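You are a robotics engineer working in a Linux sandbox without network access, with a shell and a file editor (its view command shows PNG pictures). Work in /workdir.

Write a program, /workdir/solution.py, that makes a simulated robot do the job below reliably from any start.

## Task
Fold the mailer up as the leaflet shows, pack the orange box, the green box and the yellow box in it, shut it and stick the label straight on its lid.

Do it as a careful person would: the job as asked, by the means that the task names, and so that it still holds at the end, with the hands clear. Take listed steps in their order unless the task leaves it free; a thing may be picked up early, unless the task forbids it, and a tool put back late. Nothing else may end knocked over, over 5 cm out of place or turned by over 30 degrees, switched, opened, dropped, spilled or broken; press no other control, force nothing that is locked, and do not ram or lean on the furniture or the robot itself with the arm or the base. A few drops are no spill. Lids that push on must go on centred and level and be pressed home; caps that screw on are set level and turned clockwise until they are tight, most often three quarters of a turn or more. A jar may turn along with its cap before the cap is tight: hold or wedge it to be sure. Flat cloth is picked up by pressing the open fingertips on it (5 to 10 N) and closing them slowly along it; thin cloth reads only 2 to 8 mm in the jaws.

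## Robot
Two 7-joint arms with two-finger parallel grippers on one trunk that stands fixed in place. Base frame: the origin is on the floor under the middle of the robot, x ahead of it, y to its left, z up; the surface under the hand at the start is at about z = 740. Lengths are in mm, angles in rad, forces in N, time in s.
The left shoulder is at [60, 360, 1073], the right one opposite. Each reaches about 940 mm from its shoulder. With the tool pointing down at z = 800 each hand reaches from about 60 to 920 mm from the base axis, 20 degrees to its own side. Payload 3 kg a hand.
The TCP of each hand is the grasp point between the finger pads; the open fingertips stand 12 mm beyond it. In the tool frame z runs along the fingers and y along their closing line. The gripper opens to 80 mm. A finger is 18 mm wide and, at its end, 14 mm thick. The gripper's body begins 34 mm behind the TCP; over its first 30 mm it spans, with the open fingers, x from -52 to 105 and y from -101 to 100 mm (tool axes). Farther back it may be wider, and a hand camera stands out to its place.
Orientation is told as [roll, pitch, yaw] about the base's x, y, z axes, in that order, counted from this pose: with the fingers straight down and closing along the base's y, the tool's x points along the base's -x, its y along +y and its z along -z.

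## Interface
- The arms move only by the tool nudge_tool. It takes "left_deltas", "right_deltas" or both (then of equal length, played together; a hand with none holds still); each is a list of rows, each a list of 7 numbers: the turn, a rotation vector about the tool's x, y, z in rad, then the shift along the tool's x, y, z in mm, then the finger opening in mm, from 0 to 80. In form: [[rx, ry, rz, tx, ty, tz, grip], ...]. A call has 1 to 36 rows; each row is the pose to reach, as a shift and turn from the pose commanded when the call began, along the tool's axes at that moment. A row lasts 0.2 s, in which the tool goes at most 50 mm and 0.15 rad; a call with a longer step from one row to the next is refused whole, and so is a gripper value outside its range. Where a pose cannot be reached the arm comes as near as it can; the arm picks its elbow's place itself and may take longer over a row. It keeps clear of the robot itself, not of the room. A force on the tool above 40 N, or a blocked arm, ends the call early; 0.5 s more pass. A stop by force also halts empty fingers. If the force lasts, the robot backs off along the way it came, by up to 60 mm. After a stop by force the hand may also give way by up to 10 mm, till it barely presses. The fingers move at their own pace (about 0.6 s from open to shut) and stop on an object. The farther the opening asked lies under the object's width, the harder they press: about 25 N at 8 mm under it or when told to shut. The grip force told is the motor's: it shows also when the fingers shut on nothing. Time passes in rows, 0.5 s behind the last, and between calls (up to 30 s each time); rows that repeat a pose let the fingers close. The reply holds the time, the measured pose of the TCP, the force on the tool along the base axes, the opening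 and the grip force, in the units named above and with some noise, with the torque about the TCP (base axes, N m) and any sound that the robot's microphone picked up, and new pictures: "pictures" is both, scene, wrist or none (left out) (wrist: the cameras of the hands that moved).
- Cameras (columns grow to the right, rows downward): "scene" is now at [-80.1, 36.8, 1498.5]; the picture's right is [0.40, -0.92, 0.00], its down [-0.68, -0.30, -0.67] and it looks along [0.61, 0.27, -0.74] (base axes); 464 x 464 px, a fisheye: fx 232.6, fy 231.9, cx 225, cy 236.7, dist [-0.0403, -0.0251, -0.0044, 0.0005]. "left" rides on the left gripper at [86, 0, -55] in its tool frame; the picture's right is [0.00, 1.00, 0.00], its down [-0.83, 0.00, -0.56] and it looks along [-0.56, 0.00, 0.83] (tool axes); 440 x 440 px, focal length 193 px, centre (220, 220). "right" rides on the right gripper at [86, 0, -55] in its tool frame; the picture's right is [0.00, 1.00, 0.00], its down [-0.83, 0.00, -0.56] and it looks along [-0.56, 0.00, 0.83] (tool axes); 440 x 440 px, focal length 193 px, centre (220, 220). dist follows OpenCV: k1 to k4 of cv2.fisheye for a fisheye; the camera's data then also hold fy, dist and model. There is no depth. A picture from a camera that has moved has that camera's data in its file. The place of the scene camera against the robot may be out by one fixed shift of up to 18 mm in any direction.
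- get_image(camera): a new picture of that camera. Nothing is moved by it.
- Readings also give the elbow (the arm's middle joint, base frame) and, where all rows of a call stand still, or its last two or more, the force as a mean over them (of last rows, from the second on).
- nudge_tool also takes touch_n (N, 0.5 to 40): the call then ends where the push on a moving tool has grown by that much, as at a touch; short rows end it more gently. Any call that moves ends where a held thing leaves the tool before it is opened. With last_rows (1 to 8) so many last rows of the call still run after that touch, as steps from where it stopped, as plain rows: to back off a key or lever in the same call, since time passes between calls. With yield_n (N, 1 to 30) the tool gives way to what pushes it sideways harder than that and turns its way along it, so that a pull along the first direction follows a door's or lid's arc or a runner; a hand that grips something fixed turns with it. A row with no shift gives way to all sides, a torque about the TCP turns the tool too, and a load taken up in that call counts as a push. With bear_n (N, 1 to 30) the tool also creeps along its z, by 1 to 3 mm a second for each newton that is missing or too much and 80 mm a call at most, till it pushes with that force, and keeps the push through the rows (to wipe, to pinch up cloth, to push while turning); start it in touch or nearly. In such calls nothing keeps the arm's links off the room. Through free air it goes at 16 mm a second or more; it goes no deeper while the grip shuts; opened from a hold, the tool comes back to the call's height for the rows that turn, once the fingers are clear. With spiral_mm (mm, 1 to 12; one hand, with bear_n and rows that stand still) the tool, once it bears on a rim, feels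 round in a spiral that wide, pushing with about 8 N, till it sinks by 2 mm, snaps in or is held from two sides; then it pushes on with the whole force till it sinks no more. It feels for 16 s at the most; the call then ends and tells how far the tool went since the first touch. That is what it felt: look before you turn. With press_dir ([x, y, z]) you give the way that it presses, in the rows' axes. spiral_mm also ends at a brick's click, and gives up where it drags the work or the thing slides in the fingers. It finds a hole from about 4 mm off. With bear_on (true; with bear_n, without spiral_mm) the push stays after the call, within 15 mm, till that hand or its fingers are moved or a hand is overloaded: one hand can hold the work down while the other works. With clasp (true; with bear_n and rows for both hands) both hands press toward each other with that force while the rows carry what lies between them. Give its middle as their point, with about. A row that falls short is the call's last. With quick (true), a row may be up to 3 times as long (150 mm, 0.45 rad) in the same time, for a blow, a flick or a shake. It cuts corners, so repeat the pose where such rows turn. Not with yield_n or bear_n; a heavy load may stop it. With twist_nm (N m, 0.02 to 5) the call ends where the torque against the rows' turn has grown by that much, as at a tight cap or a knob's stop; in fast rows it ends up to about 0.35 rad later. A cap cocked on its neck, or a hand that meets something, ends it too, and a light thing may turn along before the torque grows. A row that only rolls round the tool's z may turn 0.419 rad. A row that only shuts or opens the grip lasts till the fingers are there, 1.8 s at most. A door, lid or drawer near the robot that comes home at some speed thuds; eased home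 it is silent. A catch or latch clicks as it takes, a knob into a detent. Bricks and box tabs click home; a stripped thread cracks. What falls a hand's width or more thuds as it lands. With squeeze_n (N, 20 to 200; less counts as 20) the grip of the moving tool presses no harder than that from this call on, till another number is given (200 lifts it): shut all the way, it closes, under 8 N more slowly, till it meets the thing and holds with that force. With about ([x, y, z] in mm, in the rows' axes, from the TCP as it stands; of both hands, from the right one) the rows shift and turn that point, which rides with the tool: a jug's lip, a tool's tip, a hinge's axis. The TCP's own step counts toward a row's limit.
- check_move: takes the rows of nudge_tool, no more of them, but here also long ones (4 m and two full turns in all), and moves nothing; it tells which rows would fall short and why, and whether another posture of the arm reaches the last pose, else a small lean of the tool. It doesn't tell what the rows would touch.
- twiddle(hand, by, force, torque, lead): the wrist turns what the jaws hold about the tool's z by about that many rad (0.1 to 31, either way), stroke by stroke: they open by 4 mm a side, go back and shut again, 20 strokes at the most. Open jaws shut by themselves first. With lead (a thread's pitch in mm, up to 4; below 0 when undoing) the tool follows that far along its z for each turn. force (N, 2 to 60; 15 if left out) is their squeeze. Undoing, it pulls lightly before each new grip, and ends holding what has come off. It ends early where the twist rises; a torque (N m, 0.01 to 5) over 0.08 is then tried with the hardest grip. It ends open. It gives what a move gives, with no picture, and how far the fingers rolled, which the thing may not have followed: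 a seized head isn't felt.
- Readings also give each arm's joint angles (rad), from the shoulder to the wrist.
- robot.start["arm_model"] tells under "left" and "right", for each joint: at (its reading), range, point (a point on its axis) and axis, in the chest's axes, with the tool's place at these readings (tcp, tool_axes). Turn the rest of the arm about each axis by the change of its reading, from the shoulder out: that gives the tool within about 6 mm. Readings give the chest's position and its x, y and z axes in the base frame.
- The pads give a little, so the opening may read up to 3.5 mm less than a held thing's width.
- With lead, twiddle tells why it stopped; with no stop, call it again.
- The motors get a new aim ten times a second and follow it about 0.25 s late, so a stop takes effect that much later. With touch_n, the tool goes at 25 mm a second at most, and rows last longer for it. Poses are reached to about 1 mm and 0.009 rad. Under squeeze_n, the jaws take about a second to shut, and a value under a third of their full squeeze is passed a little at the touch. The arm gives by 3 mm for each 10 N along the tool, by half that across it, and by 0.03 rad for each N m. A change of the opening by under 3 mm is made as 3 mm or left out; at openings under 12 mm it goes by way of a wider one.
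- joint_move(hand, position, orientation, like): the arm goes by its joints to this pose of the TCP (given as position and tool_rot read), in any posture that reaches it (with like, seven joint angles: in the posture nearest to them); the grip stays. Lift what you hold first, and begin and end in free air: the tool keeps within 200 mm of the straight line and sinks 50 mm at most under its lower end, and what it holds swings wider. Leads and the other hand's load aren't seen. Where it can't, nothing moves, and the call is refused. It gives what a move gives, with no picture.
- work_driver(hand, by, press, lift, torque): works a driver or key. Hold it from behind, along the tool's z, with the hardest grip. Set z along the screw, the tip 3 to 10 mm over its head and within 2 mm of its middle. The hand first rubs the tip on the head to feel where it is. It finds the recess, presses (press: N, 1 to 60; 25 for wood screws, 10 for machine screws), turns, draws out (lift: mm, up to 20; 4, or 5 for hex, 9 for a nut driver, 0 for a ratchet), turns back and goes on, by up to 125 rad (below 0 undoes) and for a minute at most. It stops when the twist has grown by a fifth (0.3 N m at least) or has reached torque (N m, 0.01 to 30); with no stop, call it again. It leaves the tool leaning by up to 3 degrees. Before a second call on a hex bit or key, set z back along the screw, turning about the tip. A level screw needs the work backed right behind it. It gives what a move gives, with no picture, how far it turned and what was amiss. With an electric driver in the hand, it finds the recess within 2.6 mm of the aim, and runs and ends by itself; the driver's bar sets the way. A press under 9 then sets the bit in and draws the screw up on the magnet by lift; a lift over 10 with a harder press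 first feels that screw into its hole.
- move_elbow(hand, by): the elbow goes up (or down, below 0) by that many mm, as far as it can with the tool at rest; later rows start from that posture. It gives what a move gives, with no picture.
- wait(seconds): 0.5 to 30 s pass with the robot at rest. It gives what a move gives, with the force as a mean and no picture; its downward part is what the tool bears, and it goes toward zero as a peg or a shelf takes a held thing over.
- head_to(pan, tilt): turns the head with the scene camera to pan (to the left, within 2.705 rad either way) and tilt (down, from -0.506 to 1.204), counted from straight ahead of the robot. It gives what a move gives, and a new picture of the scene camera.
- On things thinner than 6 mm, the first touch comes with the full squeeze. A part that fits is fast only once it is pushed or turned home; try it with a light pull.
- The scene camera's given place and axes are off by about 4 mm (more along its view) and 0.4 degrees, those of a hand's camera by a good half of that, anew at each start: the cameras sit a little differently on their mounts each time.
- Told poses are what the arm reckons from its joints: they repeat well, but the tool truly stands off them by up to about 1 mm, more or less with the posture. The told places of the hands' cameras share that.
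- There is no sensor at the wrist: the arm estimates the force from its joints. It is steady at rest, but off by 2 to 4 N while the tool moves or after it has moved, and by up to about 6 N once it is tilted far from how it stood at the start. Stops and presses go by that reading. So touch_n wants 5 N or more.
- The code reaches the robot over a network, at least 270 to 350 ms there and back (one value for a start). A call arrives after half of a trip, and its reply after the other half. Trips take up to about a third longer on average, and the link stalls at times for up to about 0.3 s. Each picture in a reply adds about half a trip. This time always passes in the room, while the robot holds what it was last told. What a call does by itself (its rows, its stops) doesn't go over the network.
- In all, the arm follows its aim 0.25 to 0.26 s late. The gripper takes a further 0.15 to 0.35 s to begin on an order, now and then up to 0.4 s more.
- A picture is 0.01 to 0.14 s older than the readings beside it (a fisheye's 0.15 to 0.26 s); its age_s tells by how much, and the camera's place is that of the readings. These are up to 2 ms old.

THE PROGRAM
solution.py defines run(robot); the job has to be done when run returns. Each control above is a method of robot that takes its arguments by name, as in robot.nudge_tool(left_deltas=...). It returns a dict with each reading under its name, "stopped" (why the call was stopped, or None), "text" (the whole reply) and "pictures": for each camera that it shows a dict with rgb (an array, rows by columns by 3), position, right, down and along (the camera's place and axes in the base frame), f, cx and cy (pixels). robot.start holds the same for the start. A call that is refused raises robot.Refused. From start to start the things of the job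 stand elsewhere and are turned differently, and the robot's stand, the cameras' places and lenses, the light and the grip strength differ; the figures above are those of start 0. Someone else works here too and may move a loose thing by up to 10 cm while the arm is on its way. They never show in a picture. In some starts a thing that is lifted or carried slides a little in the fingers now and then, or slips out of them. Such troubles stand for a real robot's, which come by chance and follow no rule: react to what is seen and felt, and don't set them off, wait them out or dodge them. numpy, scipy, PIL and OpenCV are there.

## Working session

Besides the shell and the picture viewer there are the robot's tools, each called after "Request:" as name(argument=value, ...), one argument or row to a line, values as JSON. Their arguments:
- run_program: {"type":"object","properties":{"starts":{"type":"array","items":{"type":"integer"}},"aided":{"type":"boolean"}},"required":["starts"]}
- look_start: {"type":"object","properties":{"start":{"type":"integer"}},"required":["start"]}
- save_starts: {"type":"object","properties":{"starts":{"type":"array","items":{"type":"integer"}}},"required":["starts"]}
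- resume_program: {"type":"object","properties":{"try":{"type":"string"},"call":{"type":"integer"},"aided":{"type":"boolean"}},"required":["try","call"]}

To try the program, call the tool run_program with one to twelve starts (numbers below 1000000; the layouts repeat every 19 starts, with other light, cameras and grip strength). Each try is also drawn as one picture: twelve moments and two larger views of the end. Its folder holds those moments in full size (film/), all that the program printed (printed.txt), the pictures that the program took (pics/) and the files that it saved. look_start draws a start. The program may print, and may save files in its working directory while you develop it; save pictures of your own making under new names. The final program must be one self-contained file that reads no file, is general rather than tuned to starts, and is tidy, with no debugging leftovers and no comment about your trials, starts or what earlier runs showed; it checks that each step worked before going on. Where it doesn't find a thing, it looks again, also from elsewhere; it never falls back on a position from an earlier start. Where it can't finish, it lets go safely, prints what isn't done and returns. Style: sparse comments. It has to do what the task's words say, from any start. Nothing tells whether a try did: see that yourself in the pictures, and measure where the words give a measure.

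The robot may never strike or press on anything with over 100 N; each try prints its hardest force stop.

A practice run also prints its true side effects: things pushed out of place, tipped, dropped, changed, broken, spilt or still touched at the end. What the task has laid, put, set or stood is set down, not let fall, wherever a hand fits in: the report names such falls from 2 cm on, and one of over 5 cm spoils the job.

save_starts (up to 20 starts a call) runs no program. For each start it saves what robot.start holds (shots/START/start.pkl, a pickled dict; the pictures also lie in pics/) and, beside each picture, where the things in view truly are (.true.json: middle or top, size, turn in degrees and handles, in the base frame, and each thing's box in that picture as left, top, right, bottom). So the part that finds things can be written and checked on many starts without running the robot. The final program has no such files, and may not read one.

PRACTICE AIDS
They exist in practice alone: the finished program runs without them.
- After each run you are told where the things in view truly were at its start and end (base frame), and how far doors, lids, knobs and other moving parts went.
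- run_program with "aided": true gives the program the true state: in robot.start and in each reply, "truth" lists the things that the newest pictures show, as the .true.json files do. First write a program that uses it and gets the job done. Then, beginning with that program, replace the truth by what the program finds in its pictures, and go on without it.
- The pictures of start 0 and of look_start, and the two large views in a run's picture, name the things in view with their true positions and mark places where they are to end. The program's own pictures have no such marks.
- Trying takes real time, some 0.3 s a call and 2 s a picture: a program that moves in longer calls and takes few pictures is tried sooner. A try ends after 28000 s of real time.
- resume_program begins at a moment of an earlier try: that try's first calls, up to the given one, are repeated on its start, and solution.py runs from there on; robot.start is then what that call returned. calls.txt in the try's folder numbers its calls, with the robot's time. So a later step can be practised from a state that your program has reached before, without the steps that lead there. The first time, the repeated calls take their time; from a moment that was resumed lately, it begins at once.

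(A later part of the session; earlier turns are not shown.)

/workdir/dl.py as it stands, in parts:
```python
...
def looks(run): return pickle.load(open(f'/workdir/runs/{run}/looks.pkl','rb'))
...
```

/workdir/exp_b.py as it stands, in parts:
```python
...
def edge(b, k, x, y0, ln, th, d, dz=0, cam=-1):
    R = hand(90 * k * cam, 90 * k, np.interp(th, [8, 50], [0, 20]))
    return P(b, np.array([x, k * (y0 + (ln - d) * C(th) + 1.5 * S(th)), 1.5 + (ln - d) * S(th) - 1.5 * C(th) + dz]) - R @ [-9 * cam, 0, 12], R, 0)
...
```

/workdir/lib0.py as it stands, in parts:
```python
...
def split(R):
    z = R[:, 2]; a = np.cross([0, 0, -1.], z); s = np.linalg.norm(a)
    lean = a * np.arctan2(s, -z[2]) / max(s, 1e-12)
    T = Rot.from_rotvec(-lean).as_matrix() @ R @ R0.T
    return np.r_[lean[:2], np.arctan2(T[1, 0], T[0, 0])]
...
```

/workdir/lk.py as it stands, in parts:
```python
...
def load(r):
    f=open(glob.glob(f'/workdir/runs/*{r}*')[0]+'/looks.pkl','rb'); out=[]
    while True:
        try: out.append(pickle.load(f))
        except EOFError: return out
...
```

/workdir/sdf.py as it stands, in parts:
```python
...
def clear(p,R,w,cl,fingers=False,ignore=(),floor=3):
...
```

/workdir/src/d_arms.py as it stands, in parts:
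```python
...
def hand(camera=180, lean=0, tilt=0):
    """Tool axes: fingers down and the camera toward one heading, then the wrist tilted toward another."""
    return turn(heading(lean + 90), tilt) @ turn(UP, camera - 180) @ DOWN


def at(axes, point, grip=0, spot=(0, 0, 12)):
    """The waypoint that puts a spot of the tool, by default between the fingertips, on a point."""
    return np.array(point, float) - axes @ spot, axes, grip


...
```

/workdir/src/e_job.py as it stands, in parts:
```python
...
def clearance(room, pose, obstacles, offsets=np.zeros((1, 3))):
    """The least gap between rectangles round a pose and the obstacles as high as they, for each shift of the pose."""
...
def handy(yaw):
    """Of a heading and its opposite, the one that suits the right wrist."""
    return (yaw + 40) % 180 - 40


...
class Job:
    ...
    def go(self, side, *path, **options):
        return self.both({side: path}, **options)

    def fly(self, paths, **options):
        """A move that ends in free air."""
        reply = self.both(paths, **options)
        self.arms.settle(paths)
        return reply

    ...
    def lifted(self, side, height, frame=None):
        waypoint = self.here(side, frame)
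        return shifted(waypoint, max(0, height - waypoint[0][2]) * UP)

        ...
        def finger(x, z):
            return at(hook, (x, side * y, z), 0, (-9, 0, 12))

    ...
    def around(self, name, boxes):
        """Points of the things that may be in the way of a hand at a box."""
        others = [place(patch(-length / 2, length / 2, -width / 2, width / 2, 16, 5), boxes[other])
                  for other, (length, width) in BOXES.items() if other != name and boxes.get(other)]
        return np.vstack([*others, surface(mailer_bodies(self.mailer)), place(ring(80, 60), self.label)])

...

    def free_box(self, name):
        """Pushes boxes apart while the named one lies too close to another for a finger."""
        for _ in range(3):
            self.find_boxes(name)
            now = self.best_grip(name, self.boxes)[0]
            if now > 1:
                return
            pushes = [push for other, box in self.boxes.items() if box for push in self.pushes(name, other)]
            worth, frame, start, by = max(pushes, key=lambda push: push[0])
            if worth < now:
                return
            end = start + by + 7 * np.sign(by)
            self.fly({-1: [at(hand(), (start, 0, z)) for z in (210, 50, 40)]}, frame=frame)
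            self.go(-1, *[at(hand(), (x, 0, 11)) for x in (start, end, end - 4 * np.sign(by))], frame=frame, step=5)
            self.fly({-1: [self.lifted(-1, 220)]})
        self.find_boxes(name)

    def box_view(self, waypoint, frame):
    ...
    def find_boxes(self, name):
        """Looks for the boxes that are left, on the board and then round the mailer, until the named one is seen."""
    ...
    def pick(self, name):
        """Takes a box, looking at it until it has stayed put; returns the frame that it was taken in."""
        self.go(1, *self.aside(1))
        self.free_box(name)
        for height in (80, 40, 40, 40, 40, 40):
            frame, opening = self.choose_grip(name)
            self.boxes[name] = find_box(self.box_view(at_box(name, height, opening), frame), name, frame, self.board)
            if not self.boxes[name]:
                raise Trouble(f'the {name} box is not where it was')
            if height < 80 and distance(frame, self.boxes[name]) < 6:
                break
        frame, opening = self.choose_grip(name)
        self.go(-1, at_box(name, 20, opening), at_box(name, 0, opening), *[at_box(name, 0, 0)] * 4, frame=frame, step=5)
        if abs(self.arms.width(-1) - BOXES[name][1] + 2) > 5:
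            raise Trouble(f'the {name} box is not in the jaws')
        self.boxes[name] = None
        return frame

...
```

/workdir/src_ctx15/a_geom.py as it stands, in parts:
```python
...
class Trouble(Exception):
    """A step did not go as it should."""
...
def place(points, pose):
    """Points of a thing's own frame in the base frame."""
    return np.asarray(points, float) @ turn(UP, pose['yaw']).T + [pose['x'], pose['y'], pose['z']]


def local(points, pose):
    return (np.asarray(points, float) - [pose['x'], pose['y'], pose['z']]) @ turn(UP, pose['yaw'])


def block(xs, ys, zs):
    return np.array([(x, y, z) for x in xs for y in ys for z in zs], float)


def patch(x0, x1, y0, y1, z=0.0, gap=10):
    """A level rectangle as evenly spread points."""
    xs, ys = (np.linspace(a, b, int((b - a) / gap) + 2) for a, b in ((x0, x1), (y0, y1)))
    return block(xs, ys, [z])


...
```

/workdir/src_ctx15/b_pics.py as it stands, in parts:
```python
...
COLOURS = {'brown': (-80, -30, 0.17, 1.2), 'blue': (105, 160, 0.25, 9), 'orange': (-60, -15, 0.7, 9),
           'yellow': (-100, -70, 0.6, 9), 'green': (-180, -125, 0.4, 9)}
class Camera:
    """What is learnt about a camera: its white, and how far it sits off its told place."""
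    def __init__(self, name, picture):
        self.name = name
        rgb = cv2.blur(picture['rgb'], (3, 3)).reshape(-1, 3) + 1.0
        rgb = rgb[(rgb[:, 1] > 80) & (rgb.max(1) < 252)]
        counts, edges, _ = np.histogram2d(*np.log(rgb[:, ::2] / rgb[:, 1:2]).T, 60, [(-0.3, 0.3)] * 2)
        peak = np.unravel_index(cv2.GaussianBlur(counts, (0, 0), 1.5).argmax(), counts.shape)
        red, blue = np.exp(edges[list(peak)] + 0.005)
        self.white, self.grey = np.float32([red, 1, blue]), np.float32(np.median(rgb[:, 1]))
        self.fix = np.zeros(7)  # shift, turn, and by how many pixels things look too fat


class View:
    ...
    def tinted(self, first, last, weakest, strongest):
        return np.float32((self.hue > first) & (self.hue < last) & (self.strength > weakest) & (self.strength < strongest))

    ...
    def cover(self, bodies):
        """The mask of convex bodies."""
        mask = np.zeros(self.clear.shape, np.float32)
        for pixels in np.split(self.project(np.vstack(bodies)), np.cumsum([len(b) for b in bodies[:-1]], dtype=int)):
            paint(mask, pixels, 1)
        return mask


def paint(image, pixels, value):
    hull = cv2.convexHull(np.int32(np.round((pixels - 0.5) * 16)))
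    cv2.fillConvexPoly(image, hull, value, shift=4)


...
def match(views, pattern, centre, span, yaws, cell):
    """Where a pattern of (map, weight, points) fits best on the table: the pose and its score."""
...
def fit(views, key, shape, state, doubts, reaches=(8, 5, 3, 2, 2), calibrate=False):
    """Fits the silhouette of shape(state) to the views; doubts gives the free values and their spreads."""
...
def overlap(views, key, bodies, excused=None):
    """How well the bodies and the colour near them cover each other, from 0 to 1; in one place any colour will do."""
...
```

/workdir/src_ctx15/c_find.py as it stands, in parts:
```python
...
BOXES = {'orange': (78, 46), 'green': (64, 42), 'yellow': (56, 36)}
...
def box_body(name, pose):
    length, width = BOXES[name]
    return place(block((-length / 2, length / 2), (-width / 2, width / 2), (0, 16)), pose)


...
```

```bash
cd /workdir && cat dev.py | head -150; cat runs/129_start123/pics/309_right.json | head -c 900; grep -n "box_body\|BOXES\[" src/*.py
```

```text
# ======== DEV ========
import pickle, time, traceback, base64, zlib
STATE = None
STOP = None
DENSE = ()
KEYS = ()
SHORT = {'front': 'F', 'back': 'B', 'lid': 'lid', 'tuck': 'tuck', **{(k, s): n + v for s, n in ((1, 'l'), (-1, 'r')) for k, v in {'front ear': 'FE', 'back ear': 'BE', 'wing': 'W', 'outer': 'O', 'top': 'T', 'inner': 'I'}.items()}}
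LONG = {'mailer front wall': 'front', 'mailer back wall': 'back', 'mailer lid': 'lid', 'mailer tuck flap': 'tuck', **{f'mailer {HANDS[s]} {a}': (k, s) for s in HANDS for a, k in {'front ear': 'front ear', 'back ear': 'back ear', 'lid wing': 'wing', 'outer wall': 'outer', 'wall top': 'top', 'inner wall': 'inner'}.items()}}
QR = np.array([[-2.86, -1.73, -2.86, 0.1, -2.86, -0.58, -3.65], [2.86, 1.73, 2.86, 3.04, 2.86, 3.12, 2.08]])
def L(*a):
    with open('log.txt', 'a') as f: print(*a, file=f)
def truth_of(reply):
    T = {}
    for t in reply.get('truth') or []:
        if t['name'] in LONG: T[LONG[t['name']]] = t['now']
        elif t['name'] == 'mailer': T.update(x=t['centre'][0], y=t['centre'][1], yaw=(t['yaw'] + 180) % 180 - 90, tilt=t['tilt'], zz=t['centre'][2])
        else: T[t['name']] = t
    for t in reply.get('truth') or []:
        if 'back' not in T and 'x' in T and t['name'].endswith('back ear') and t['now'] > 40:
            c = local(t['centre'], dict(x=T['x'], y=T['y'], z=TABLE, yaw=T['yaw'])); r = 28 * sin(t['now'])
            T['back'] = np.degrees(np.arctan2(c[2] - 1.5, c[0] - 61.5) - np.arctan2(r, 36))
    return T
def fmt(p): return '(%.1f,%.1f,%.1f)' % (p['x'], p['y'], p['yaw']) if p and 'x' in p else str(None)
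class Proxy:
    def __init__(s, r, n=0): s.r, s.n, s.Refused, s.start, s.job, s.last, s.T = r, n, r.Refused, r.start, None, r.start, {}
    def __getattr__(s, name):
        f = getattr(s.r, name)
        def call(**k):
            where = [fr for fr in traceback.extract_stack() if fr.name not in ('move', 'both', 'go', 'fly', 'call', 'peek', 'wait', '<lambda>')][-1]
            dense = name == 'nudge_tool' and 'pictures' not in k and any(fr.name in DENSE for fr in traceback.extract_stack())
            if dense: k['pictures'] = 'both'
            try: rep = f(**k)
            except s.Refused as e:
                L('   REFUSED', where.name, e); raise
            s.n += 1; s.last = rep if rep['pictures'] else s.last; s.T.update(truth_of(rep))
            msg = ''
            for side, h in HANDS.items():
                if h + '_deltas' in k:
                    o, ax, _ = s.job.arms.aim[side]; want = o + ax @ np.array(k[h + '_deltas'][-1][3:6])
                    e = (np.array(rep[h + '_position']) - want) @ turn(UP, s.job.mailer['yaw'])
                    msg += ' %s[%d] e=%s w=%.1f' % (h[0], len(k[h + '_deltas']), ','.join('%.1f' % v for v in e), rep[h + '_width']) + (' g=%.0f' % rep[h + '_grip_force'] if rep[h + '_grip_force'] > 2 and rep[h + '_width'] > 1 else '')
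                q = np.array(rep[h + '_joint angles']); mg = np.minimum(q - QR[0], QR[1] - q)
                if h + '_deltas' in k and mg.min() < 0.15 or k.get('hand') == h: msg += ' %sq=%s' % (h[0], ','.join('%.1f' % v for v in q))
                F = np.array(rep[h + '_ft_force']) @ turn(UP, s.job.mailer['yaw'])
                if np.abs(F).max() > 4: msg += ' %sF=%s' % (h[0], ','.join('%.0f' % v for v in F))
            odd = [l for l in rep['text'].split('\n') if any(w in l for w in ('reach', 'heard', 'short', 'itself', 'near'))]
            L(s.n, 't=%.0f' % rep['clock'], '%s:%d' % (where.name, where.lineno), msg, 'STOP ' + rep['stopped'][:90] if rep['stopped'] else '', *[l[:200] for l in odd])
            if dense:
                T = truth_of(rep); L('        T', fmt(T), 'tilt', T.get('tilt'), *['%s=%.1f' % (n, T[k]) for k, n in SHORT.items() if abs(T.get(k, 0)) > 2.5 and (not KEYS or n in KEYS)])
            return rep
        return call
def pack_pics(views):
    return [(v.camera.name, {**v.picture, 'rgb': cv2.imencode('.png', v.picture['rgb'])[1]}, v.opening) for v in views]
_vinit = View.__init__
def vinit(s, c, p, opening=None): _vinit(s, c, p, opening); s.opening = opening
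View.__init__ = vinit
PX = None
def record(kind, views, *args):
    with open('looks.pkl', 'ab') as f:
        pickle.dump(dict(kind=kind, n=PX.n, pics=pack_pics(views), args=args, truth=truth_of(PX.last), cams={n: dict(c.__dict__) for n, c in PX.job.cameras.items()}), f)
_fm, _fl, _fb, _pk = find_mailer, find_label, find_box, packed
def find_mailer(views, state, moved=(), span=None):
    t = time.process_time(); out = _fm(views, state, moved, span); record('mailer', views, dict(state), list(moved), span, out); T = truth_of(PX.last)
    if out: L('   SEEN', fmt(out), 'true', fmt(T), 'tilt', T.get('tilt'), 'ov=%.2f' % overlap(views, 'brown', mailer_bodies(out)), *['%s=%.0f/%s' % (n, out[k], '%.0f' % T[k] if k in T else '?') for k, n in SHORT.items() if abs(out[k]) > 2.5 or abs(T.get(k, 0)) > 2.5], 'cpu %.1f' % (time.process_time() - t))
    else: L('   NOT SEEN span', span, 'true', fmt(T), *['%s=%.0f' % (n, T[k]) for k, n in SHORT.items() if abs(T.get(k, 0)) > 2.5])
    return out
def tt(name):
    t = truth_of(PX.last).get(name); return t and (t['centre'], t['yaw'], t['tilt'])
def find_label(views, guess):
    out = _fl(views, guess); record('label', views, dict(guess), out); L('   LABEL', fmt(out), 'true', tt('label')); return out
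def find_box(view, name, guess, board, *a):
    out = _fb(view, name, guess, board, *a); record('box', [view], name, dict(guess), board, a, out); L('   BOX', name, fmt(out), 'true', tt(name + ' box')); return out
def packed(views, name, mailer):
    out = _pk(views, name, mailer); record('packed', views, name, dict(mailer), out); t = tt(name + ' box')
    L('   PACKED', name, out, t and (local(t[0], mailer).round(), t[1] - round(mailer['yaw']), t[2])); return out
_sw = hanging
def hanging(view, name, *a):
    out = _sw(view, name, *a); record('swing', [view], name, a, out); L('   SWING', name, out); return out
_bp = Job.best_place
def best_place(s, rooms, depths):
    g, gap = _bp(s, rooms, depths); L('   ROOM', rooms[0], 'now %.0f' % s.gaps(rooms[0], s.mailer)[0], 'best', fmt(g), '%.0f' % gap); return g, gap
Job.best_place = best_place
_att = Job.withdraw
def withdraw(s):
    import sys
    L('   WITHDRAW', str(sys.exc_info()[1])[:60], *[f'{fr.name}:{fr.lineno}' for fr in traceback.extract_tb(sys.exc_info()[2])]); _att(s)
Job.withdraw = withdraw
def run(robot):
    global PX
    st = pickle.loads(zlib.decompress(base64.b64decode(STATE))) if STATE else None
    PX = px = Proxy(robot, st['n'] if st else 0)
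    if st: px.start = dict(robot.start, pictures={})
    job = px.job = Job(px)
    if st:
        job.__dict__.update(st['job'])
        for n, d in st['cams'].items(): job.cameras[n] = Camera.__new__(Camera); job.cameras[n].__dict__.update(d)
        if st['boxes']: job.look()
    steps = job.steps(); states = {}
    for i, (name, step) in enumerate(steps):
        if st and i < st['i']: continue
        states[i] = dict(i=i, name=name, n=px.n, boxes=name.startswith('pack'), job={k: pickle.loads(pickle.dumps(v)) for k, v in job.__dict__.items() if k not in ('robot', 'arms', 'cameras', 'views')}, cams={n: dict(c.__dict__) for n, c in job.cameras.items()})
        pickle.dump(states, open('states.pkl', 'wb'))
        if i == STOP: print('stopped before', name); return
        L('==', i, name, 'call', px.n)
        try: step()
        except Trouble as trouble:
            job.withdraw(); print(f'Stopped in {i} {name}: {trouble}'); L('FAILED', name, trouble); return
        except Exception:
            L('FAILED', traceback.format_exc()); raise
        if i == 0: L('   table', fmt(job.table), 'board', fmt(job.board), 'label', fmt(job.label), *[(n, c.fix.round(1)) for n, c in job.cameras.items()])
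    L('DONE'); print('done')
{"position": [561.3, -466.0, 1012.9], "right": [-0.9232, -0.3844, -0.0025], "down": [-0.3182, 0.7605, 0.566], "along": [-0.2156, 0.5234, -0.8244], "f": 193.2, "cx": 220.0, "cy": 220.0, "age_s": 0.028}src/c_find.py:101:def box_body(name, pose):
src/c_find.py:102:    length, width = BOXES[name]
src/c_find.py:113:    length, width = BOXES[name]
src/c_find.py:126:        pose = fit([view], 'box', lambda state: [box_body(name, state)], pose, dict(x=10, y=10, yaw=10), (10, 8, 5, 3, 2))
src/c_find.py:127:        if overlap([view], 'box', [box_body(name, pose)]) > 0.55:
src/e_job.py:104:    body = (box_body(name, dict(x=0, y=0, z=0, yaw=0)) - held) @ slanted - pad
src/e_job.py:604:                half = (BOXES[name][1] + spare) / 2
src/e_job.py:628:            length, width = np.roll(BOXES[other], across) / 2
src/e_job.py:687:        if abs(self.arms.width(-1) - BOXES[name][1] + 2) > 5:
src/e_job.py:694:        reach = BOXES[name][0] / 2 + SLOTS[name][2]
src/e_job.py:702:        axes, opening = hand(180, 90, tilt), BOXES[name][1] + 7
```

View /workdir/runs/129_start123/pics/309_right.png

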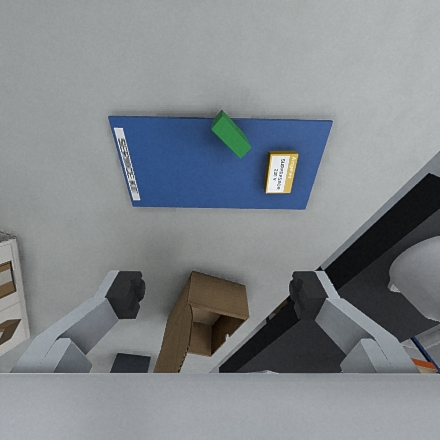

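```bash
cd /workdir && cp -r src src_ctx17 && python3 - <<'E'
p='src/c_find.py'; s=open(p).read()
i=s.index('def box_body'); j=s.index('def packed')
new='''def box_body(pose):
    length, width, height = pose['size']
    return place(block((-length / 2, length / 2), (-width / 2, width / 2), (0, height)), pose)


def vivid(view, name):
    """A box's colour where it is too bright to be card in shadow."""
    return view.maps[name] * (view.rgb.max(2) > 0.4 * view.camera.grey)


def fit_box(view, size, guess, board, span):
    """How well a box of this size can explain the view's map of it, and in which pose."""
    length, width, height = size
    faces = [patch(-length / 2, length / 2, -width / 2, width / 2, z, 3) for z in range(height, 8, -12)]
    pose = match([view], [('box', 1, np.vstack(faces))], (guess['x'], guess['y']), [span] * 2, range(0, 180, 6), 3)[0]
    if (abs(local((pose['x'], pose['y'], 0), board)[:2]) < (65, 140)).all():
        pose['z'] += 8
    pose = fit([view], 'box', lambda state: [box_body(state)], dict(pose, size=size), dict(x=10, y=10, yaw=10), (10, 8, 5, 3, 2))
    return overlap([view], 'box', [box_body(pose)]), pose


def find_box(view, name, guess, board, span=(140, 140)):
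    """A box in a close view, within a span of a guess; its size tells whether it lies flat or stands on an edge."""
    length, width = BOXES[name]
    first, last = COLOURS[name][:2]
    tint = view.tinted(first - 8, last + 8, 0.2, 9)
    near = view.cover([place(block((-span[0], span[0]), (-span[1], span[1]), (0, 24)), guess)]) * view.clear
    count, parts = cv2.connectedComponents(np.uint8(cv2.dilate(tint * near, np.ones((3, 3)))))
    sizes = np.bincount(parts.ravel(), (vivid(view, name) * near).ravel(), count)
    for part in np.argsort(-sizes)[:min(3, (sizes > 40).sum())]:
        view.maps['box'] = np.zeros_like(tint)
        paint(view.maps['box'], np.argwhere((parts == part) & (tint > 0))[:, ::-1] + 0.5, 1)
        flat, pose = fit_box(view, (length, width, 16), guess, board, max(span))
        fits = [fit_box(view, size, guess, board, max(span)) for size in ((16, width, length), (16, length, width))]
        DBG.append([round(flat, 2)] + [(round(a, 2), round(b['x']), round(b['y']), round(b['yaw'])) for a, b in fits])
        if flat > 0.55:
            return pose


'''
open('/tmp/c_find_test.py','w').write(s[:i]+new+s[j:])
E
cat > t_up.py <<'E'
import glob,pickle,sys,time
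from multiprocessing import Pool
DBG=[]
exec(open('src/a_geom.py').read()+open('src/b_pics.py').read()+open('/tmp/c_find_test.py').read())
cv2.setNumThreads(1)
def recs(f):
    with open(f,'rb') as h:
        while True:
            try: yield pickle.load(h)
            except EOFError: return
def one(f):
    out=[]
    for r in recs(f):
        if r['kind']!='box': continue
        n,p,o=r['pics'][0]; c=Camera.__new__(Camera); c.__dict__.update(r['cams'][n]); v=View(c,dict(p,rgb=cv2.imdecode(p['rgb'],1)),o)
        name,guess,board,a,res=r['args']; t=r['truth'].get(name+' box'); DBG.clear(); t0=time.process_time()
        find_box(v,name,guess,board,*a)
        out.append((f.split('/')[1],r['n'],name,round(v.centre[2]),t and (t['centre'],t['yaw'],t['tilt']),list(DBG),round(time.process_time()-t0,1)))
    return out
if __name__=='__main__':
    fs=[f for a in sys.argv[1:] for f in sorted(glob.glob(f'runs/{a}*/looks.pkl'))]
    R=[x for o in Pool(8).map(one,fs,1) for x in o]; pickle.dump(R,open('/tmp/up.pkl','wb'))
    for x in R:
        d=x[5]
        if not d or d[0][0]<0.8 or max(d[0][1][0],d[0][2][0])>d[0][0]-0.03 or (x[4] and x[4][2]>5): print(*x)
    print(len(R), np.percentile([x[5][0][0] for x in R if x[5]],[1,5,25,50]), np.mean([x[6] for x in R]))
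E
nproc; timeout 560 python3 t_up.py 129 125 124 | sed 's/np.float32//g; s/np.float64//g' | cut -c1-220
```

```text
2
129_start123 242 green 1013 ([533.0, -430.0, 780.0], 113.0, 90) [[(0.46), ((0.96), 534, -431, 69), ((0.7), 524, -424, 69)]] 0.4
129_start123 243 green 1015 ([533.0, -430.0, 780.0], 113.0, 90) [[(0.67), ((0.97), 533, -432, 69), ((0.58), 546, -428, 99)]] 0.4
129_start123 245 green 885 ([533.0, -430.0, 780.0], 113.0, 90) [[(0.55), ((0.91), 533, -432, 66), ((0.74), 546, -441, 63)]] 0.3
129_start123 246 green 838 ([533.0, -430.0, 780.0], 113.0, 90) [[(0.73), ((0.98), 533, -430, 69), ((0.83), 544, -432, 75)]] 0.2
129_start123 247 green 845 ([533.0, -430.0, 780.0], 113.0, 90) [[(0.66), ((0.97), 532, -432, 67), ((0.7), 594, -448, 52)]] 0.3
129_start123 248 green 837 ([533.0, -430.0, 780.0], 113.0, 90) [[(0.77), ((0.65), 530, -438, 70), ((0.7), 540, -450, 56)]] 0.2
129_start123 249 green 837 ([532.0, -430.0, 780.0], 70.0, 90) [[(0.72), ((0.71), 544, -436, 69), ((0.61), 605, -456, 73)]] 0.2
129_start123 250 green 837 ([533.0, -430.0, 780.0], 127.0, 90) [] 0.0
129_start123 254 green 1012 ([533.0, -430.0, 780.0], 127.0, 90) [[(0.48), ((0.96), 533, -432, 66), ((0.7), 524, -424, 66)]] 0.4
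129_start123 255 green 1014 ([533.0, -430.0, 780.0], 127.0, 90) [[(0.71), ((0.97), 533, -432, 65), ((0.56), 546, -427, 99)]] 0.5
129_start123 257 green 886 ([533.0, -430.0, 780.0], 127.0, 90) [[(0.53), ((0.92), 532, -432, 62), ((0.76), 566, -459, 67)]] 0.3
129_start123 261 green 1013 ([533.0, -430.0, 780.0], 127.0, 90) [[(0.5), ((0.96), 533, -432, 66), ((0.71), 523, -426, 61)]] 0.4
129_start123 262 green 1014 ([533.0, -430.0, 780.0], 127.0, 90) [[(0.65), ((0.97), 533, -432, 65), ((0.56), 545, -428, 99)]] 0.4
129_start123 264 green 885 ([533.0, -430.0, 780.0], 127.0, 90) [[(0.53), ((0.97), 532, -431, 65), ((0.75), 563, -449, 70)]] 0.3
129_start123 268 green 1013 ([533.0, -430.0, 780.0], 127.0, 90) [[(0.45), ((0.95), 533, -432, 66), ((0.71), 523, -426, 61)]] 0.4
129_start123 269 green 1014 ([533.0, -430.0, 780.0], 127.0, 90) [[(0.71), ((0.97), 533, -432, 66), ((0.57), 547, -426, 97)]] 0.4
129_start123 271 green 887 ([533.0, -430.0, 780.0], 127.0, 90) [[(0.54), ((0.92), 532, -433, 62), ((0.65), 543, -446, 51)]] 0.2
129_start123 275 green 1013 ([533.0, -430.0, 780.0], 127.0, 90) [[(0.45), ((0.96), 533, -431, 66), ((0.71), 523, -425, 61)]] 0.4
129_start123 276 green 1014 ([533.0, -430.0, 780.0], 127.0, 90) [[(0.7), ((0.96), 533, -432, 66), ((0.56), 545, -427, 99)]] 0.4
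129_start123 278 green 885 ([533.0, -430.0, 780.0], 127.0, 90) [[(0.59), ((0.9), 532, -433, 61), ((0.73), 546, -443, 60)]] 0.3
129_start123 279 green 838 ([533.0, -430.0, 780.0], 127.0, 90) [[(0.73), ((0.98), 532, -431, 66), ((0.73), 562, -433, 54)]] 0.2
129_start123 280 green 845 ([533.0, -429.0, 780.0], -114.0, 91) [[(0.67), ((0.89), 532, -432, 60), ((0.82), 542, -439, 59)]] 0.3
129_start123 282 green 838 ([533.0, -430.0, 780.0], 111.0, 90) [[(0.7), ((0.51), 549, -439, 37), ((0.6), 535, -416, 34)]] 0.3
129_start123 286 green 1013 ([533.0, -430.0, 780.0], 111.0, 90) [[(0.46), ((0.96), 533, -431, 67), ((0.71), 523, -425, 62)]] 0.4
129_start123 287 green 1015 ([533.0, -430.0, 780.0], 111.0, 90) [[(0.7), ((0.96), 533, -432, 67), ((0.57), 546, -428, 99)]] 0.4
129_start123 289 green 886 ([533.0, -430.0, 780.0], 111.0, 90) [[(0.57), ((0.92), 533, -432, 63), ((0.73), 547, -442, 62)]] 0.2
129_start123 290 green 838 ([533.0, -430.0, 780.0], 111.0, 90) [[(0.68), ((0.99), 533, -431, 67), ((0.8), 543, -434, 69)]] 0.3
129_start123 291 green 838 ([533.0, -430.0, 780.0], 111.0, 90) [[(0.57), ((0.99), 533, -431, 67), ((0.68), 589, -439, 47)]] 0.2
129_start123 292 green 838 ([533.0, -430.0, 780.0], 111.0, 90) [[(0.65), ((0.9), 537, -435, 62), ((0.62), 548, -460, 30)]] 0.3
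129_start123 294 green 837 ([533.0, -430.0, 780.0], 111.0, 90) [[(0.6), ((0.61), 534, -431, 65), ((0.82), 529, -422, 46)]] 0.3
125_start121 195 orange 1014 ([587.0, -420.0, 756.0], -79.0, 0) [[(0.77), ((0.71), 605, -435, 179), ((0.71), 595, -427, 173)]] 0.5
125_start123 236 green 1015 ([544.0, -458.0, 753.0], 99.0, 8) [[(0.92), ((0.47), 536, -457, 9), ((0.48), 545, -462, 35)]] 0.4
125_start123 237 green 878 ([544.0, -458.0, 753.0], 99.0, 8) [[(0.82), ((0.67), 549, -488, 36), ((0.59), 545, -475, 32)]] 0.2
125_start123 238 green 837 ([544.0, -458.0, 753.0], 99.0, 8) [[(0.76), ((0.56), 548, -495, 168), ((0.63), 544, -478, 28)]] 0.2
125_start123 239 green 837 ([544.0, -458.0, 753.0], 99.0, 8) [[(0.78), ((0.52), 549, -507, -1), ((0.64), 543, -478, 29)]] 0.3
124_start111 196 orange 1014 ([459.0, -298.0, 756.0], -60.0, 0) [] 0.0
369 [0.4732     0.67300001 0.93000001 0.95999998] 0.3319783197831978
```

```bash
cd /workdir && python3 - <<'E'
s=open('/tmp/c_find_test.py').read()
a=s[s.index("        flat, pose = fit_box("):s.index("def packed")]
b='''        fits = [fit_box(view, size, guess, board, max(span)) for size in stances]
        score, pose = max(fits, key=lambda result: result[0])
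        if score > 0.55:
            return pose


'''
s=s.replace(a,b).replace("""    length, width = BOXES[name]
    first, last""","""    length, width = BOXES[name]
    stances = (length, width, 16), (16, width, length), (16, length, width)
    first, last""")
s=s.replace("""def vivid(view""",'''def stands(box):
    return box['size'][2] > 16


def vivid(view''')
open('src/c_find.py','w').write(s)
p='src/e_job.py'; s=open(p).read()
def rep(a,b):
    global s
    assert s.count(a)==1,a; s=s.replace(a,b)
rep("body = (box_body(name, dict(x=0, y=0, z=0, yaw=0)) - held)","body = (box_body(dict(x=0, y=0, z=0, yaw=0, size=(*BOXES[name], 16))) - held)")
rep('''    def free_box(self, name):
        """Pushes boxes apart while the named one lies too close to another for a finger."""
        for _ in range(3):
            self.find_boxes(name)
            now =''','''    def push(self, frame, start, end, z):
        """Pushes with the shut fingertips along a frame's x."""
        self.fly({-1: [at(hand(), (start, 0, height)) for height in (210, z + 39, z + 29)]}, frame=frame)
        self.go(-1, *[at(hand(), (x, 0, z)) for x in (start, end, end + 4 * np.sign(start - end))], frame=frame, step=5)
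        self.fly({-1: [self.lifted(-1, 220)]})

    def lay_flat(self, name):
        """Tips over a box that stands on an edge, toward the middle of the board if there is room."""
        frame = dict(self.boxes[name], yaw=handy(self.boxes[name]['yaw']))
        _, width, height = frame['size']

        def worth(way):
            middle = way * (8 + height / 2)
            room = [(middle - height / 2, middle + height / 2, -width / 2, width / 2, 5)]
            off = local(place((middle, 0, 0), frame), self.board)
            return 10 * min(clearance(room, frame, self.around(name, self.boxes))[0], 5) - np.hypot(off[0], off[1] / 2)

        way = max((1, -1), key=worth)
        self.push(frame, -28 * way, 4 * way, height - 12)

    def free_box(self, name):
        """Gets a box to lie flat and with room for the fingers beside it, pushing boxes apart if need be."""
        for _ in range(4):
            self.find_boxes(name)
            if stands(self.boxes[name]):
                self.lay_flat(name)
                continue
            now =''')
rep('''            end = start + by + 7 * np.sign(by)
            self.fly({-1: [at(hand(), (start, 0, z)) for z in (210, 50, 40)]}, frame=frame)
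            self.go(-1, *[at(hand(), (x, 0, 11)) for x in (start, end, end - 4 * np.sign(by))], frame=frame, step=5)
            self.fly({-1: [self.lifted(-1, 220)]})
        self.find_boxes(name)
''','''            self.push(frame, start, start + by + 7 * np.sign(by), 11)
        raise Trouble(f'the {name} box does not come free')
''')
rep('''            if not self.boxes[name]:
                raise Trouble(f'the {name} box is not where it was')''','''            if not self.boxes[name] or stands(self.boxes[name]):
                raise Trouble(f'the {name} box does not lie where it did')''')
open(p,'w').write(s)
E
grep -n "self.boxes" src/e_job.py; sed -n 140,330p src/e_job.py
```

```text
128:        self.boxes = {}
246:                self.boxes = {name: None for name in BOXES}
257:        if self.boxes:
259:        things += [place(ring(55, 55, 16), box) for box in self.boxes.values() if box]
615:        worth, frame, opening = self.best_grip(name, self.boxes)
624:        box = self.boxes[other]
625:        obstacles = np.vstack([self.around(other, self.boxes), place(ring(65, 140, 8), self.board)])
637:                worth = self.best_grip(name, {**self.boxes, other: dict(box, x=goal[0], y=goal[1])})[0]
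648:        frame = dict(self.boxes[name], yaw=handy(self.boxes[name]['yaw']))
655:            return 10 * min(clearance(room, frame, self.around(name, self.boxes))[0], 5) - np.hypot(off[0], off[1] / 2)
664:            if stands(self.boxes[name]):
667:            now = self.best_grip(name, self.boxes)[0]
670:            pushes = [push for other, box in self.boxes.items() if box for push in self.pushes(name, other)]
689:            self.boxes = {other: find_box(view, other, below, self.board, (170, 245)) for other in self.boxes}
690:            if self.boxes[name]:
700:            self.boxes[name] = find_box(self.box_view(at_box(name, height, opening), frame), name, frame, self.board)
701:            if not self.boxes[name] or stands(self.boxes[name]):
703:            if height < 80 and distance(frame, self.boxes[name]) < 6:
709:        self.boxes[name] = None
926:            del self.boxes[name]
        """A move that ends in free air."""
        reply = self.both(paths, **options)
        self.arms.settle(paths)
        return reply

    def here(self, side, frame=None):
        point, axes, grip = self.arms.aim[side]
        frame = frame or self.mailer
        return local(point, frame), turn(UP, -frame['yaw']) @ axes, grip

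    def lifted(self, side, height, frame=None):
        waypoint = self.here(side, frame)
        return shifted(waypoint, max(0, height - waypoint[0][2]) * UP)

    def aside(self, side):
        return [tcp(hand(90 * side, 90 * side, 12), (20, 370 * side, 280), 80)]

    def press(self, side, axes, point, grip, depth, start):
        """Comes down on a point from a waypoint above it and pushes with about 2.5 N for each mm of depth."""
        self.fly({side: [start, against(axes, point + 25 * UP, grip), against(axes, point + 4 * UP, grip)]})
        self.go(side, against(axes, point - 0.7 * depth * UP, grip), step=1.6)
        more = np.clip((26 - self.arms.force(side)[2]) / 3, 0, 0.3 * depth)
        self.go(side, against(axes, point - (0.7 * depth + more) * UP, grip), step=1.6)

    def hold_flap(self, side, tilt=21):
        axes = hand(90 * side, 90 * side, tilt)
        self.press(side, axes, np.array([0, 190 * side, 3]), 80, 10, tcp(axes, (0, 230 * side, 150), 80))

    def hold_wall(self):
        axes = hand(180, 90, 40)
        self.press(1, axes, np.array([-10, 110.5, 67]), 0, 10, against(axes, (-10, 180, 150)))

    def pin(self, side):
        """Holds the mailer down with a hand that lies low, out of the lid's way."""
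        axes = hand(-90 * side, 90 * side, 75)
        self.press(side, axes, np.array([-43, 95.5 * side, 76.5]), 0, 9, against(axes, (-43, 170 * side, 150)))

    def let_go(self, side):
        """Takes a holding hand up and outward."""
        waypoint = self.here(side)
        self.fly({side: [shifted(waypoint, (0, 3 * side, 70)), shifted(waypoint, (0, 80 * side, 130))]})

    def skim(self, waypoints):
        """Lowers fingertips till they all but touch the table."""
        self.fly({side: [shifted(waypoint, 12 * UP), shifted(waypoint, 4 * UP)] for side, waypoint in waypoints.items()})
        self.both({side: [waypoint] for side, waypoint in waypoints.items()}, step=1)
        if any(self.arms.pose(side)[0][2] - self.arms.aim[side][0][2] > 1.7 for side in waypoints):
            raise Trouble('a finger came down on something')

    def withdraw(self):
        """Lets go of whatever the hands touch and draws them out along their fingers, the holding hand last."""
        for side in (self.arms.busy, -self.arms.busy):
            self.arms.settle()
            point, axes, grip = self.here(side)
            if self.arms.width(side) > grip + 1.5:
                grip = min(80, self.arms.width(side) + 14)
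            out = point - 90 * axes[:, 2] + 8 * UP
            if point[2] < 255:
                try:
                    self.go(side, *[(point, axes, grip)] * 3, (out, axes, grip), step=10)
                except Trouble:
                    continue

    # -- Looking --

    def seen(self, reply):
        return [View(self.cameras[name], picture, reply.get(name + '_width')) for name, picture in reply['pictures'].items()]

    def peek(self, paths, pictures='wrist', **options):
        return self.seen(self.fly({side: [*path, path[-1]] for side, path in paths.items()}, pictures=pictures, **options))

    def overview(self, camera=90, tilt=12, x=20, y=204, z=264):
        frame = dict(self.mailer, yaw=0.0)
        paths = {side: [self.lifted(side, 200, frame), tcp(hand(camera * side, 90 * side, tilt), (x, y * side, z), 80)]
                 for side in HANDS}
        self.views = self.peek(paths, 'both', frame=frame)
        for side in HANDS:
            if abs(self.arms.joints(side)[2]) > 0.8:
                self.fly({side: self.aside(side)})
                self.arms.unwind(side)
        return self.views

    def look(self, expected=()):
        """Finds the mailer again, and the angles of the creases that were to move."""
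        guess, moved = {**self.mailer, **dict(expected)}, list(expected)
        for viewpoint in ({}, dict(x=-50, y=250, z=330), dict(x=70, y=250, z=330)):
            views = self.overview(**viewpoint)
            found = find_mailer(views, guess, moved) or find_mailer(views, guess, moved, (250, 350))
            if found:
                self.mailer = found
                return
            moved = list(PANELS)[1:]
        raise Trouble('the mailer cannot be made out')

    def survey(self):
        """Finds everything; the flat blank, seen from three sides, also shows how the cameras sit."""
        self.robot.head_to(pan=0.0, tilt=0.9)
        self.look()
        views = self.views + self.overview(180, 0, 30, 180, 230) + self.overview(-125, 0, 60, 200, 240)
        self.mailer = fit(views, 'warm', mailer_bodies, self.mailer, dict(x=20, y=20, yaw=5), (6, 4, 3, 2, 2, 1.5), True)
        for viewpoint in (dict(x=-40, y=330, z=330), dict(x=120, y=330, z=330), None):
            self.table = self.table or find_table(views, self.mailer)
            if self.table:
                self.board = self.board or find_board(views, self.table)
                self.label = self.label or find_feeder(views, self.table)
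            if self.board and self.label:
                self.boxes = {name: None for name in BOXES}
                return
            if viewpoint:
                views = views + self.overview(180, 0, **viewpoint)
        raise Trouble('the table edge, the board or the label cannot be found')

    # -- Room to work --

    def obstacles(self):
        things = [place(ring(65, 140, 8), self.board), place(ring(60, 59, 0) + (26, 0, 0), self.label),
                  place(ring(57, 38), self.label)]
        if self.boxes:
            things.append(place(ring(42, 108, 24), self.board))
        things += [place(ring(55, 55, 16), box) for box in self.boxes.values() if box]
        return np.vstack(things)

    def gaps(self, room, pose, offsets=np.zeros((1, 3))):
        """How much room a step has at a pose; lying awkwardly for the arms or near the edge counts as a lack of it."""
        obstacles = np.vstack([self.obstacles(), place(PEELING, self.label)]) if room == 'lid' else self.obstacles()
        centres = offsets + (pose['x'], pose['y'], 0)
        gaps = np.minimum(clearance(ROOM[room], pose, obstacles, offsets), local(centres, self.table)[:, 0] - 60)
        if room == 'lid':
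            gaps = np.minimum(gaps, (170 - abs(centres[:, 1])) / 4)
        return gaps if room == 'front' else np.minimum(gaps, (95 - abs(centres[:, 0] - 480)) / 4)

    def route(self, goal):
        """The poses on the freest of three ways to a goal, and the least gap along it."""
        start, obstacles = self.mailer, self.obstacles()
        panels = [local(surface([body]), start) for body in mailer_bodies(start)]
        parts = [points[points[:, 2] < 95].T for points in panels if points[:, 2].min() < 95]
        outline = [(x.min(), x.max(), y.min(), y.max(), z.min() - 3) for x, y, z in parts]
        best = None, -np.inf
        for via in (goal, dict(goal, y=start['y']), dict(goal, x=start['x'])):
            poses = slide(start, via) + slide(via, goal)
            gap = min(clearance(outline, pose, obstacles)[0] for pose in poses[1::2])
            if min(gap, 10) > best[1] + 1:
                best = poses, min(gap, 10)
        return best

    def best_place(self, rooms, depths):
        """A pose square to the table that is free for the first of the rooms, and for as many more as can be."""
        offsets = block(depths, np.arange(-240, 251, 5), [0]) @ turn(UP, self.table['yaw']).T
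        gaps = np.array([self.gaps(room, self.table, offsets) for room in rooms])
        centres = offsets + (self.table['x'], self.table['y'], 0)
        worth = 20 * np.minimum(gaps[0], 14) + 10 * np.cumprod(gaps >= 10, 0).sum(0) + 0.2 * np.minimum(gaps[0], 30)
        worth -= 0.02 * abs(centres[:, 1]) + 0.02 * abs(centres[:, 0] - 490)
        worth -= 0.02 * abs(centres[:, 1] - self.mailer['y'])
        for _ in range(8):
            best = worth.argmax()
            goal = dict(self.table, x=centres[best, 0], y=centres[best, 1])
            if self.route(goal)[1] > -5:
                return goal, gaps[0, best]
            worth[np.linalg.norm(centres - centres[best], axis=1) < 50] = -np.inf
        raise Trouble('the mailer is hemmed in')

    def make_room(self, rooms):
        """Drags the mailer by its front wall if the next step would come too near the other things."""
        for _ in range(3):
            goal, gap = self.best_place(rooms, np.arange(75, 256, 10))
            if self.gaps(rooms[0], self.mailer)[0] > min(8, gap - 3) and abs(self.mailer['yaw'] - goal['yaw']) < 8:
                return
            self.drag(goal)
            self.look()

    def drag(self, goal):
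        # Near the body the arm on the mailer's own side cannot bend enough.
        side = -1 if max(goal['y'], self.mailer['y']) > 150 else 1

        def jaws(z, grip, front=90):
            return tcp(hand(90 * side), (-61.5 - 58 * cos(front), 35 * side, z), grip)

        front, ahead = min(self.mailer['front'], 90), max(0, side * (self.mailer['y'] - goal['y']))
        self.fly({side: [jaws(250, 36, front), jaws(100, 36, front)], -side: [shifted(*self.aside(-side), (0, -side * ahead, 0))]})
        self.go(side, jaws(60, 36, front), jaws(60, 36, (front + 90) / 2), *[jaws(60, 0)] * 4, step=10)
        self.arms.move({side: [placed(jaws(60, 0), pose) for pose in self.route(goal)[0]]})
        self.mailer.update(goal)
        # The card can cling to a pad; a stroke downward wipes it off.
        self.go(side, *[jaws(60, 14)] * 3)
        self.go(side, jaws(52, 14), jaws(52, 30), jaws(52, 30), jaws(75, 30), step=4)
        self.fly({side: [jaws(110, 30), jaws(250, 30)]}, step=25)

    # -- Folding --

    def square_up(self, rooms):
        """Cages the flat blank between two fingers and lays it square, its front wall over the table's edge."""
```

```bash
cd /workdir && sed -n 303,312p runs/129_start123/calls.txt | cut -c1-150; wc -l runs/129_start123/calls.txt; python3 build.py from=125_start123:12 stop=14
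```

```text
303 1000.1 s nudge_tool
304 1004.7 s nudge_tool
305 1006.9 s nudge_tool
306 1009.0 s nudge_tool
307 1014.5 s nudge_tool
308 1016.4 s nudge_tool
309 1018.3 s nudge_tool
310 1020.3 s nudge_tool
311 1022.2 s nudge_tool
312 1028.0 s nudge_tool
317 runs/129_start123/calls.txt
resume 125_start123 call 225 pack the green box
```

Request:
resume_program(
  try="129_start123",
  call=259,
  aided=true,
)

```text
start 123: the program ran to its end; ended at 935 s after 25 calls; force stops 0; side effects: none; picture: runs/130_start123/film.png
truly, at the start (base frame, mm): mailer middle [379.0, -63.0, 741.0], turned -89.0 degrees; orange box middle [602.0, -343.0, 756.0], turned 115.0 degrees; mailer inside top [383.0, -63.0, 743.0], turned -89.0 degrees; green box middle [524.0, -374.0, 756.0], turned 108.0 degrees; yellow box middle [446.0, -405.0, 756.0], turned 114.0 degrees; label middle [501.0, 381.0, 815.0], turned -83.0 degrees; mailer left outer wall middle [376.0, 72.0, 741.0], turned to 0.0 degrees (shut 90.0, open 0.0); mailer left back ear middle [473.0, 62.0, 741.0], turned to 0.0 degrees (shut 90.0, open 0.0); mailer left wall top middle [376.0, 112.0, 741.0], turned to 0.0 degrees (shut 90.0, open 0.0); mailer left inner wall middle [375.0, 151.0, 741.0], turned to 0.0 degrees (shut 90.0, open 0.0); mailer left front ear middle [280.0, 58.0, 741.0], turned to -0.0 degrees (shut 90.0, open 0.0); mailer back wall middle [477.0, -61.0, 741.0], turned to -0.0 degrees (shut 90.0, open 0.0); service kit board middle [523.0, -375.0, 744.0], turned 112.0 degrees; mailer right inner wall middle [383.0, -277.0, 741.0], turned to 0.0 degrees (shut 90.0, open 0.0); mailer left lid wing middle [571.0, 56.0, 741.0], turned to 0.0 degrees (shut 90.0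, open 0.0); mailer front wall middle [281.0, -65.0, 741.0], turned to 0.0 degrees (shut 90.0, open 0.0)
truly, at the end (base frame, mm): mailer middle [429.0, -48.0, 741.0], turned -91.0 degrees; orange box middle [440.0, -95.0, 751.0], turned -3.0 degrees; mailer inside top [433.0, -48.0, 743.0], turned -91.0 degrees; green box middle [435.0, 1.0, 751.0], turned 3.0 degrees; yellow box middle [429.0, -47.0, 751.0], turned 0.0 degrees; label middle [501.0, 381.0, 815.0], turned -83.0 degrees; mailer left lid wing middle [491.0, 66.0, 875.0], turned to 0.9 degrees (shut 90.0, open 0.0); mailer tuck flap middle [491.0, -49.0, 967.0], turned to -0.9 degrees (shut 90.0, open 0.0); mailer left wall top middle [430.0, 47.0, 815.0], turned to 85.7 degrees (shut 90.0, open 0.0); mailer lid middle [490.0, -49.0, 874.0], turned to 0.3 degrees (shut 90.0, open 0.0); mailer left outer wall middle [430.0, 50.0, 778.0], turned to 89.6 degrees (shut 90.0, open 0.0); mailer left inner wall middle [430.0, 43.0, 779.0], turned to 93.7 degrees (shut 90.0, open 0.0); service kit board middle [523.0, -375.0, 744.0], turned 112.0 degrees; mailer right lid wing middle [490.0, -163.0, 875.0], turned to -1.9 degrees (shut 90.0, open 0.0); mailer back wall middle [490.0, -49.0, 778.0], turned to 89.8 degrees (shut 90.0, open 0.0); mailer front wall middle [367.0, -48.0, 778.0], turned to 90.1 degrees (shut 90.0, open 0.0)
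truly, parts that move: mailer left outer wall turns from 90 (shut) to 0 (open) degrees: 0 at the start, 0 to 89.6 on the way, 89.6 at the end; mailer left back ear turns from 90 (shut) to 0 (open) degrees: 0 at the start, 0 to 89.6 on the way, 89.6 at the end; mailer left wall top turns from 90 (shut) to 0 (open) degrees: 0 at the start, 0 to 85.7 on the way, 85.7 at the end; mailer left inner wall turns from 90 (shut) to 0 (open) degrees: 0 at the start, 0 to 93.7 on the way, 93.7 at the end; mailer left front ear turns from 90 (shut) to 0 (open) degrees: -0 at the start, -0 to 89.6 on the way, 89.6 at the end; mailer back wall turns from 90 (shut) to 0 (open) degrees: -0 at the start, -0 to 89.8 on the way, 89.8 at the end; mailer right inner wall turns from 90 (shut) to 0 (open) degrees: 0 at the start, 0 to 96.6 on the way, 96.6 at the end; mailer left lid wing turns from 90 (shut) to 0 (open) degrees: 0 at the start, 0 to 0.9 on the way, 0.9 at the end
stopped before fold the tuck flap
```

```bash
cd /workdir && cut -c1-150 runs/130_start123/log.txt | grep -v SEEN | head -24; python3 build.py
```

```text
226 t=860 overview:819  l[3] e=-0.2,-0.3,0.0 w=80.1 r[3] e=-0.1,0.6,0.5 w=80.1 
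== 12 pack the green box call 226
   ROOM pack now 11 best (486.4,-47.0,-0.5) 22
227 t=864 pick:1300  l[4] e=-1.0,0.4,0.5 w=80.1 
228 t=866 box_view:1282  r[7] e=-0.5,-0.9,-0.4 w=80.1 
   BOX green (500.8,-354.8,74.8) true ([501.0, -355.0, 756.0], 74.0, 0)
   BOX yellow (445.0,-404.8,113.3) true ([446.0, -405.0, 756.0], 114.0, 0)
229 t=870 box_view:1282  r[7] e=-0.1,-0.4,0.6 w=50.1 
   BOX green (501.0,-355.8,74.2) true ([501.0, -355.0, 756.0], 74.0, 0)
230 t=872 box_view:1282  r[3] e=-0.0,0.7,-0.8 w=50.1 
   BOX green (501.3,-355.3,74.3) true ([501.0, -355.0, 756.0], 74.0, 0)
231 t=876 pick:1310  r[12] e=0.3,-0.2,0.3 w=41.4 g=28 
232 t=878 pack:1333  r[4] e=-0.2,0.1,0.7 w=41.4 g=28 
233 t=881 pack:1337  r[12] e=-0.3,-0.2,0.5 w=41.4 g=27 
   SWING green False
234 t=884 pack:1340  r[10] e=1.6,-0.7,-0.5 w=41.4 g=28 
235 t=886 pack:1341  r[7] e=1.2,-0.3,-0.2 w=41.4 g=28 
236 t=891 pack:1346  r[15] e=0.0,-1.1,-0.1 w=49.2 
237 t=895 overview:819  l[16] e=0.0,0.4,0.3 w=80.1 r[16] e=0.1,0.8,0.4 w=80.1 
   PACKED green True (array([ 5., 50., 11.]), 3.0, 0)
== 13 pack the yellow box call 237
   ROOM pack now 11 best (486.4,-47.0,-0.5) 22
238 t=899 pick:1300  l[4] e=-1.4,0.7,-1.0 w=80.1 
239 t=902 box_view:1282  r[7] e=-0.1,0.3,0.6 w=80.1 
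```

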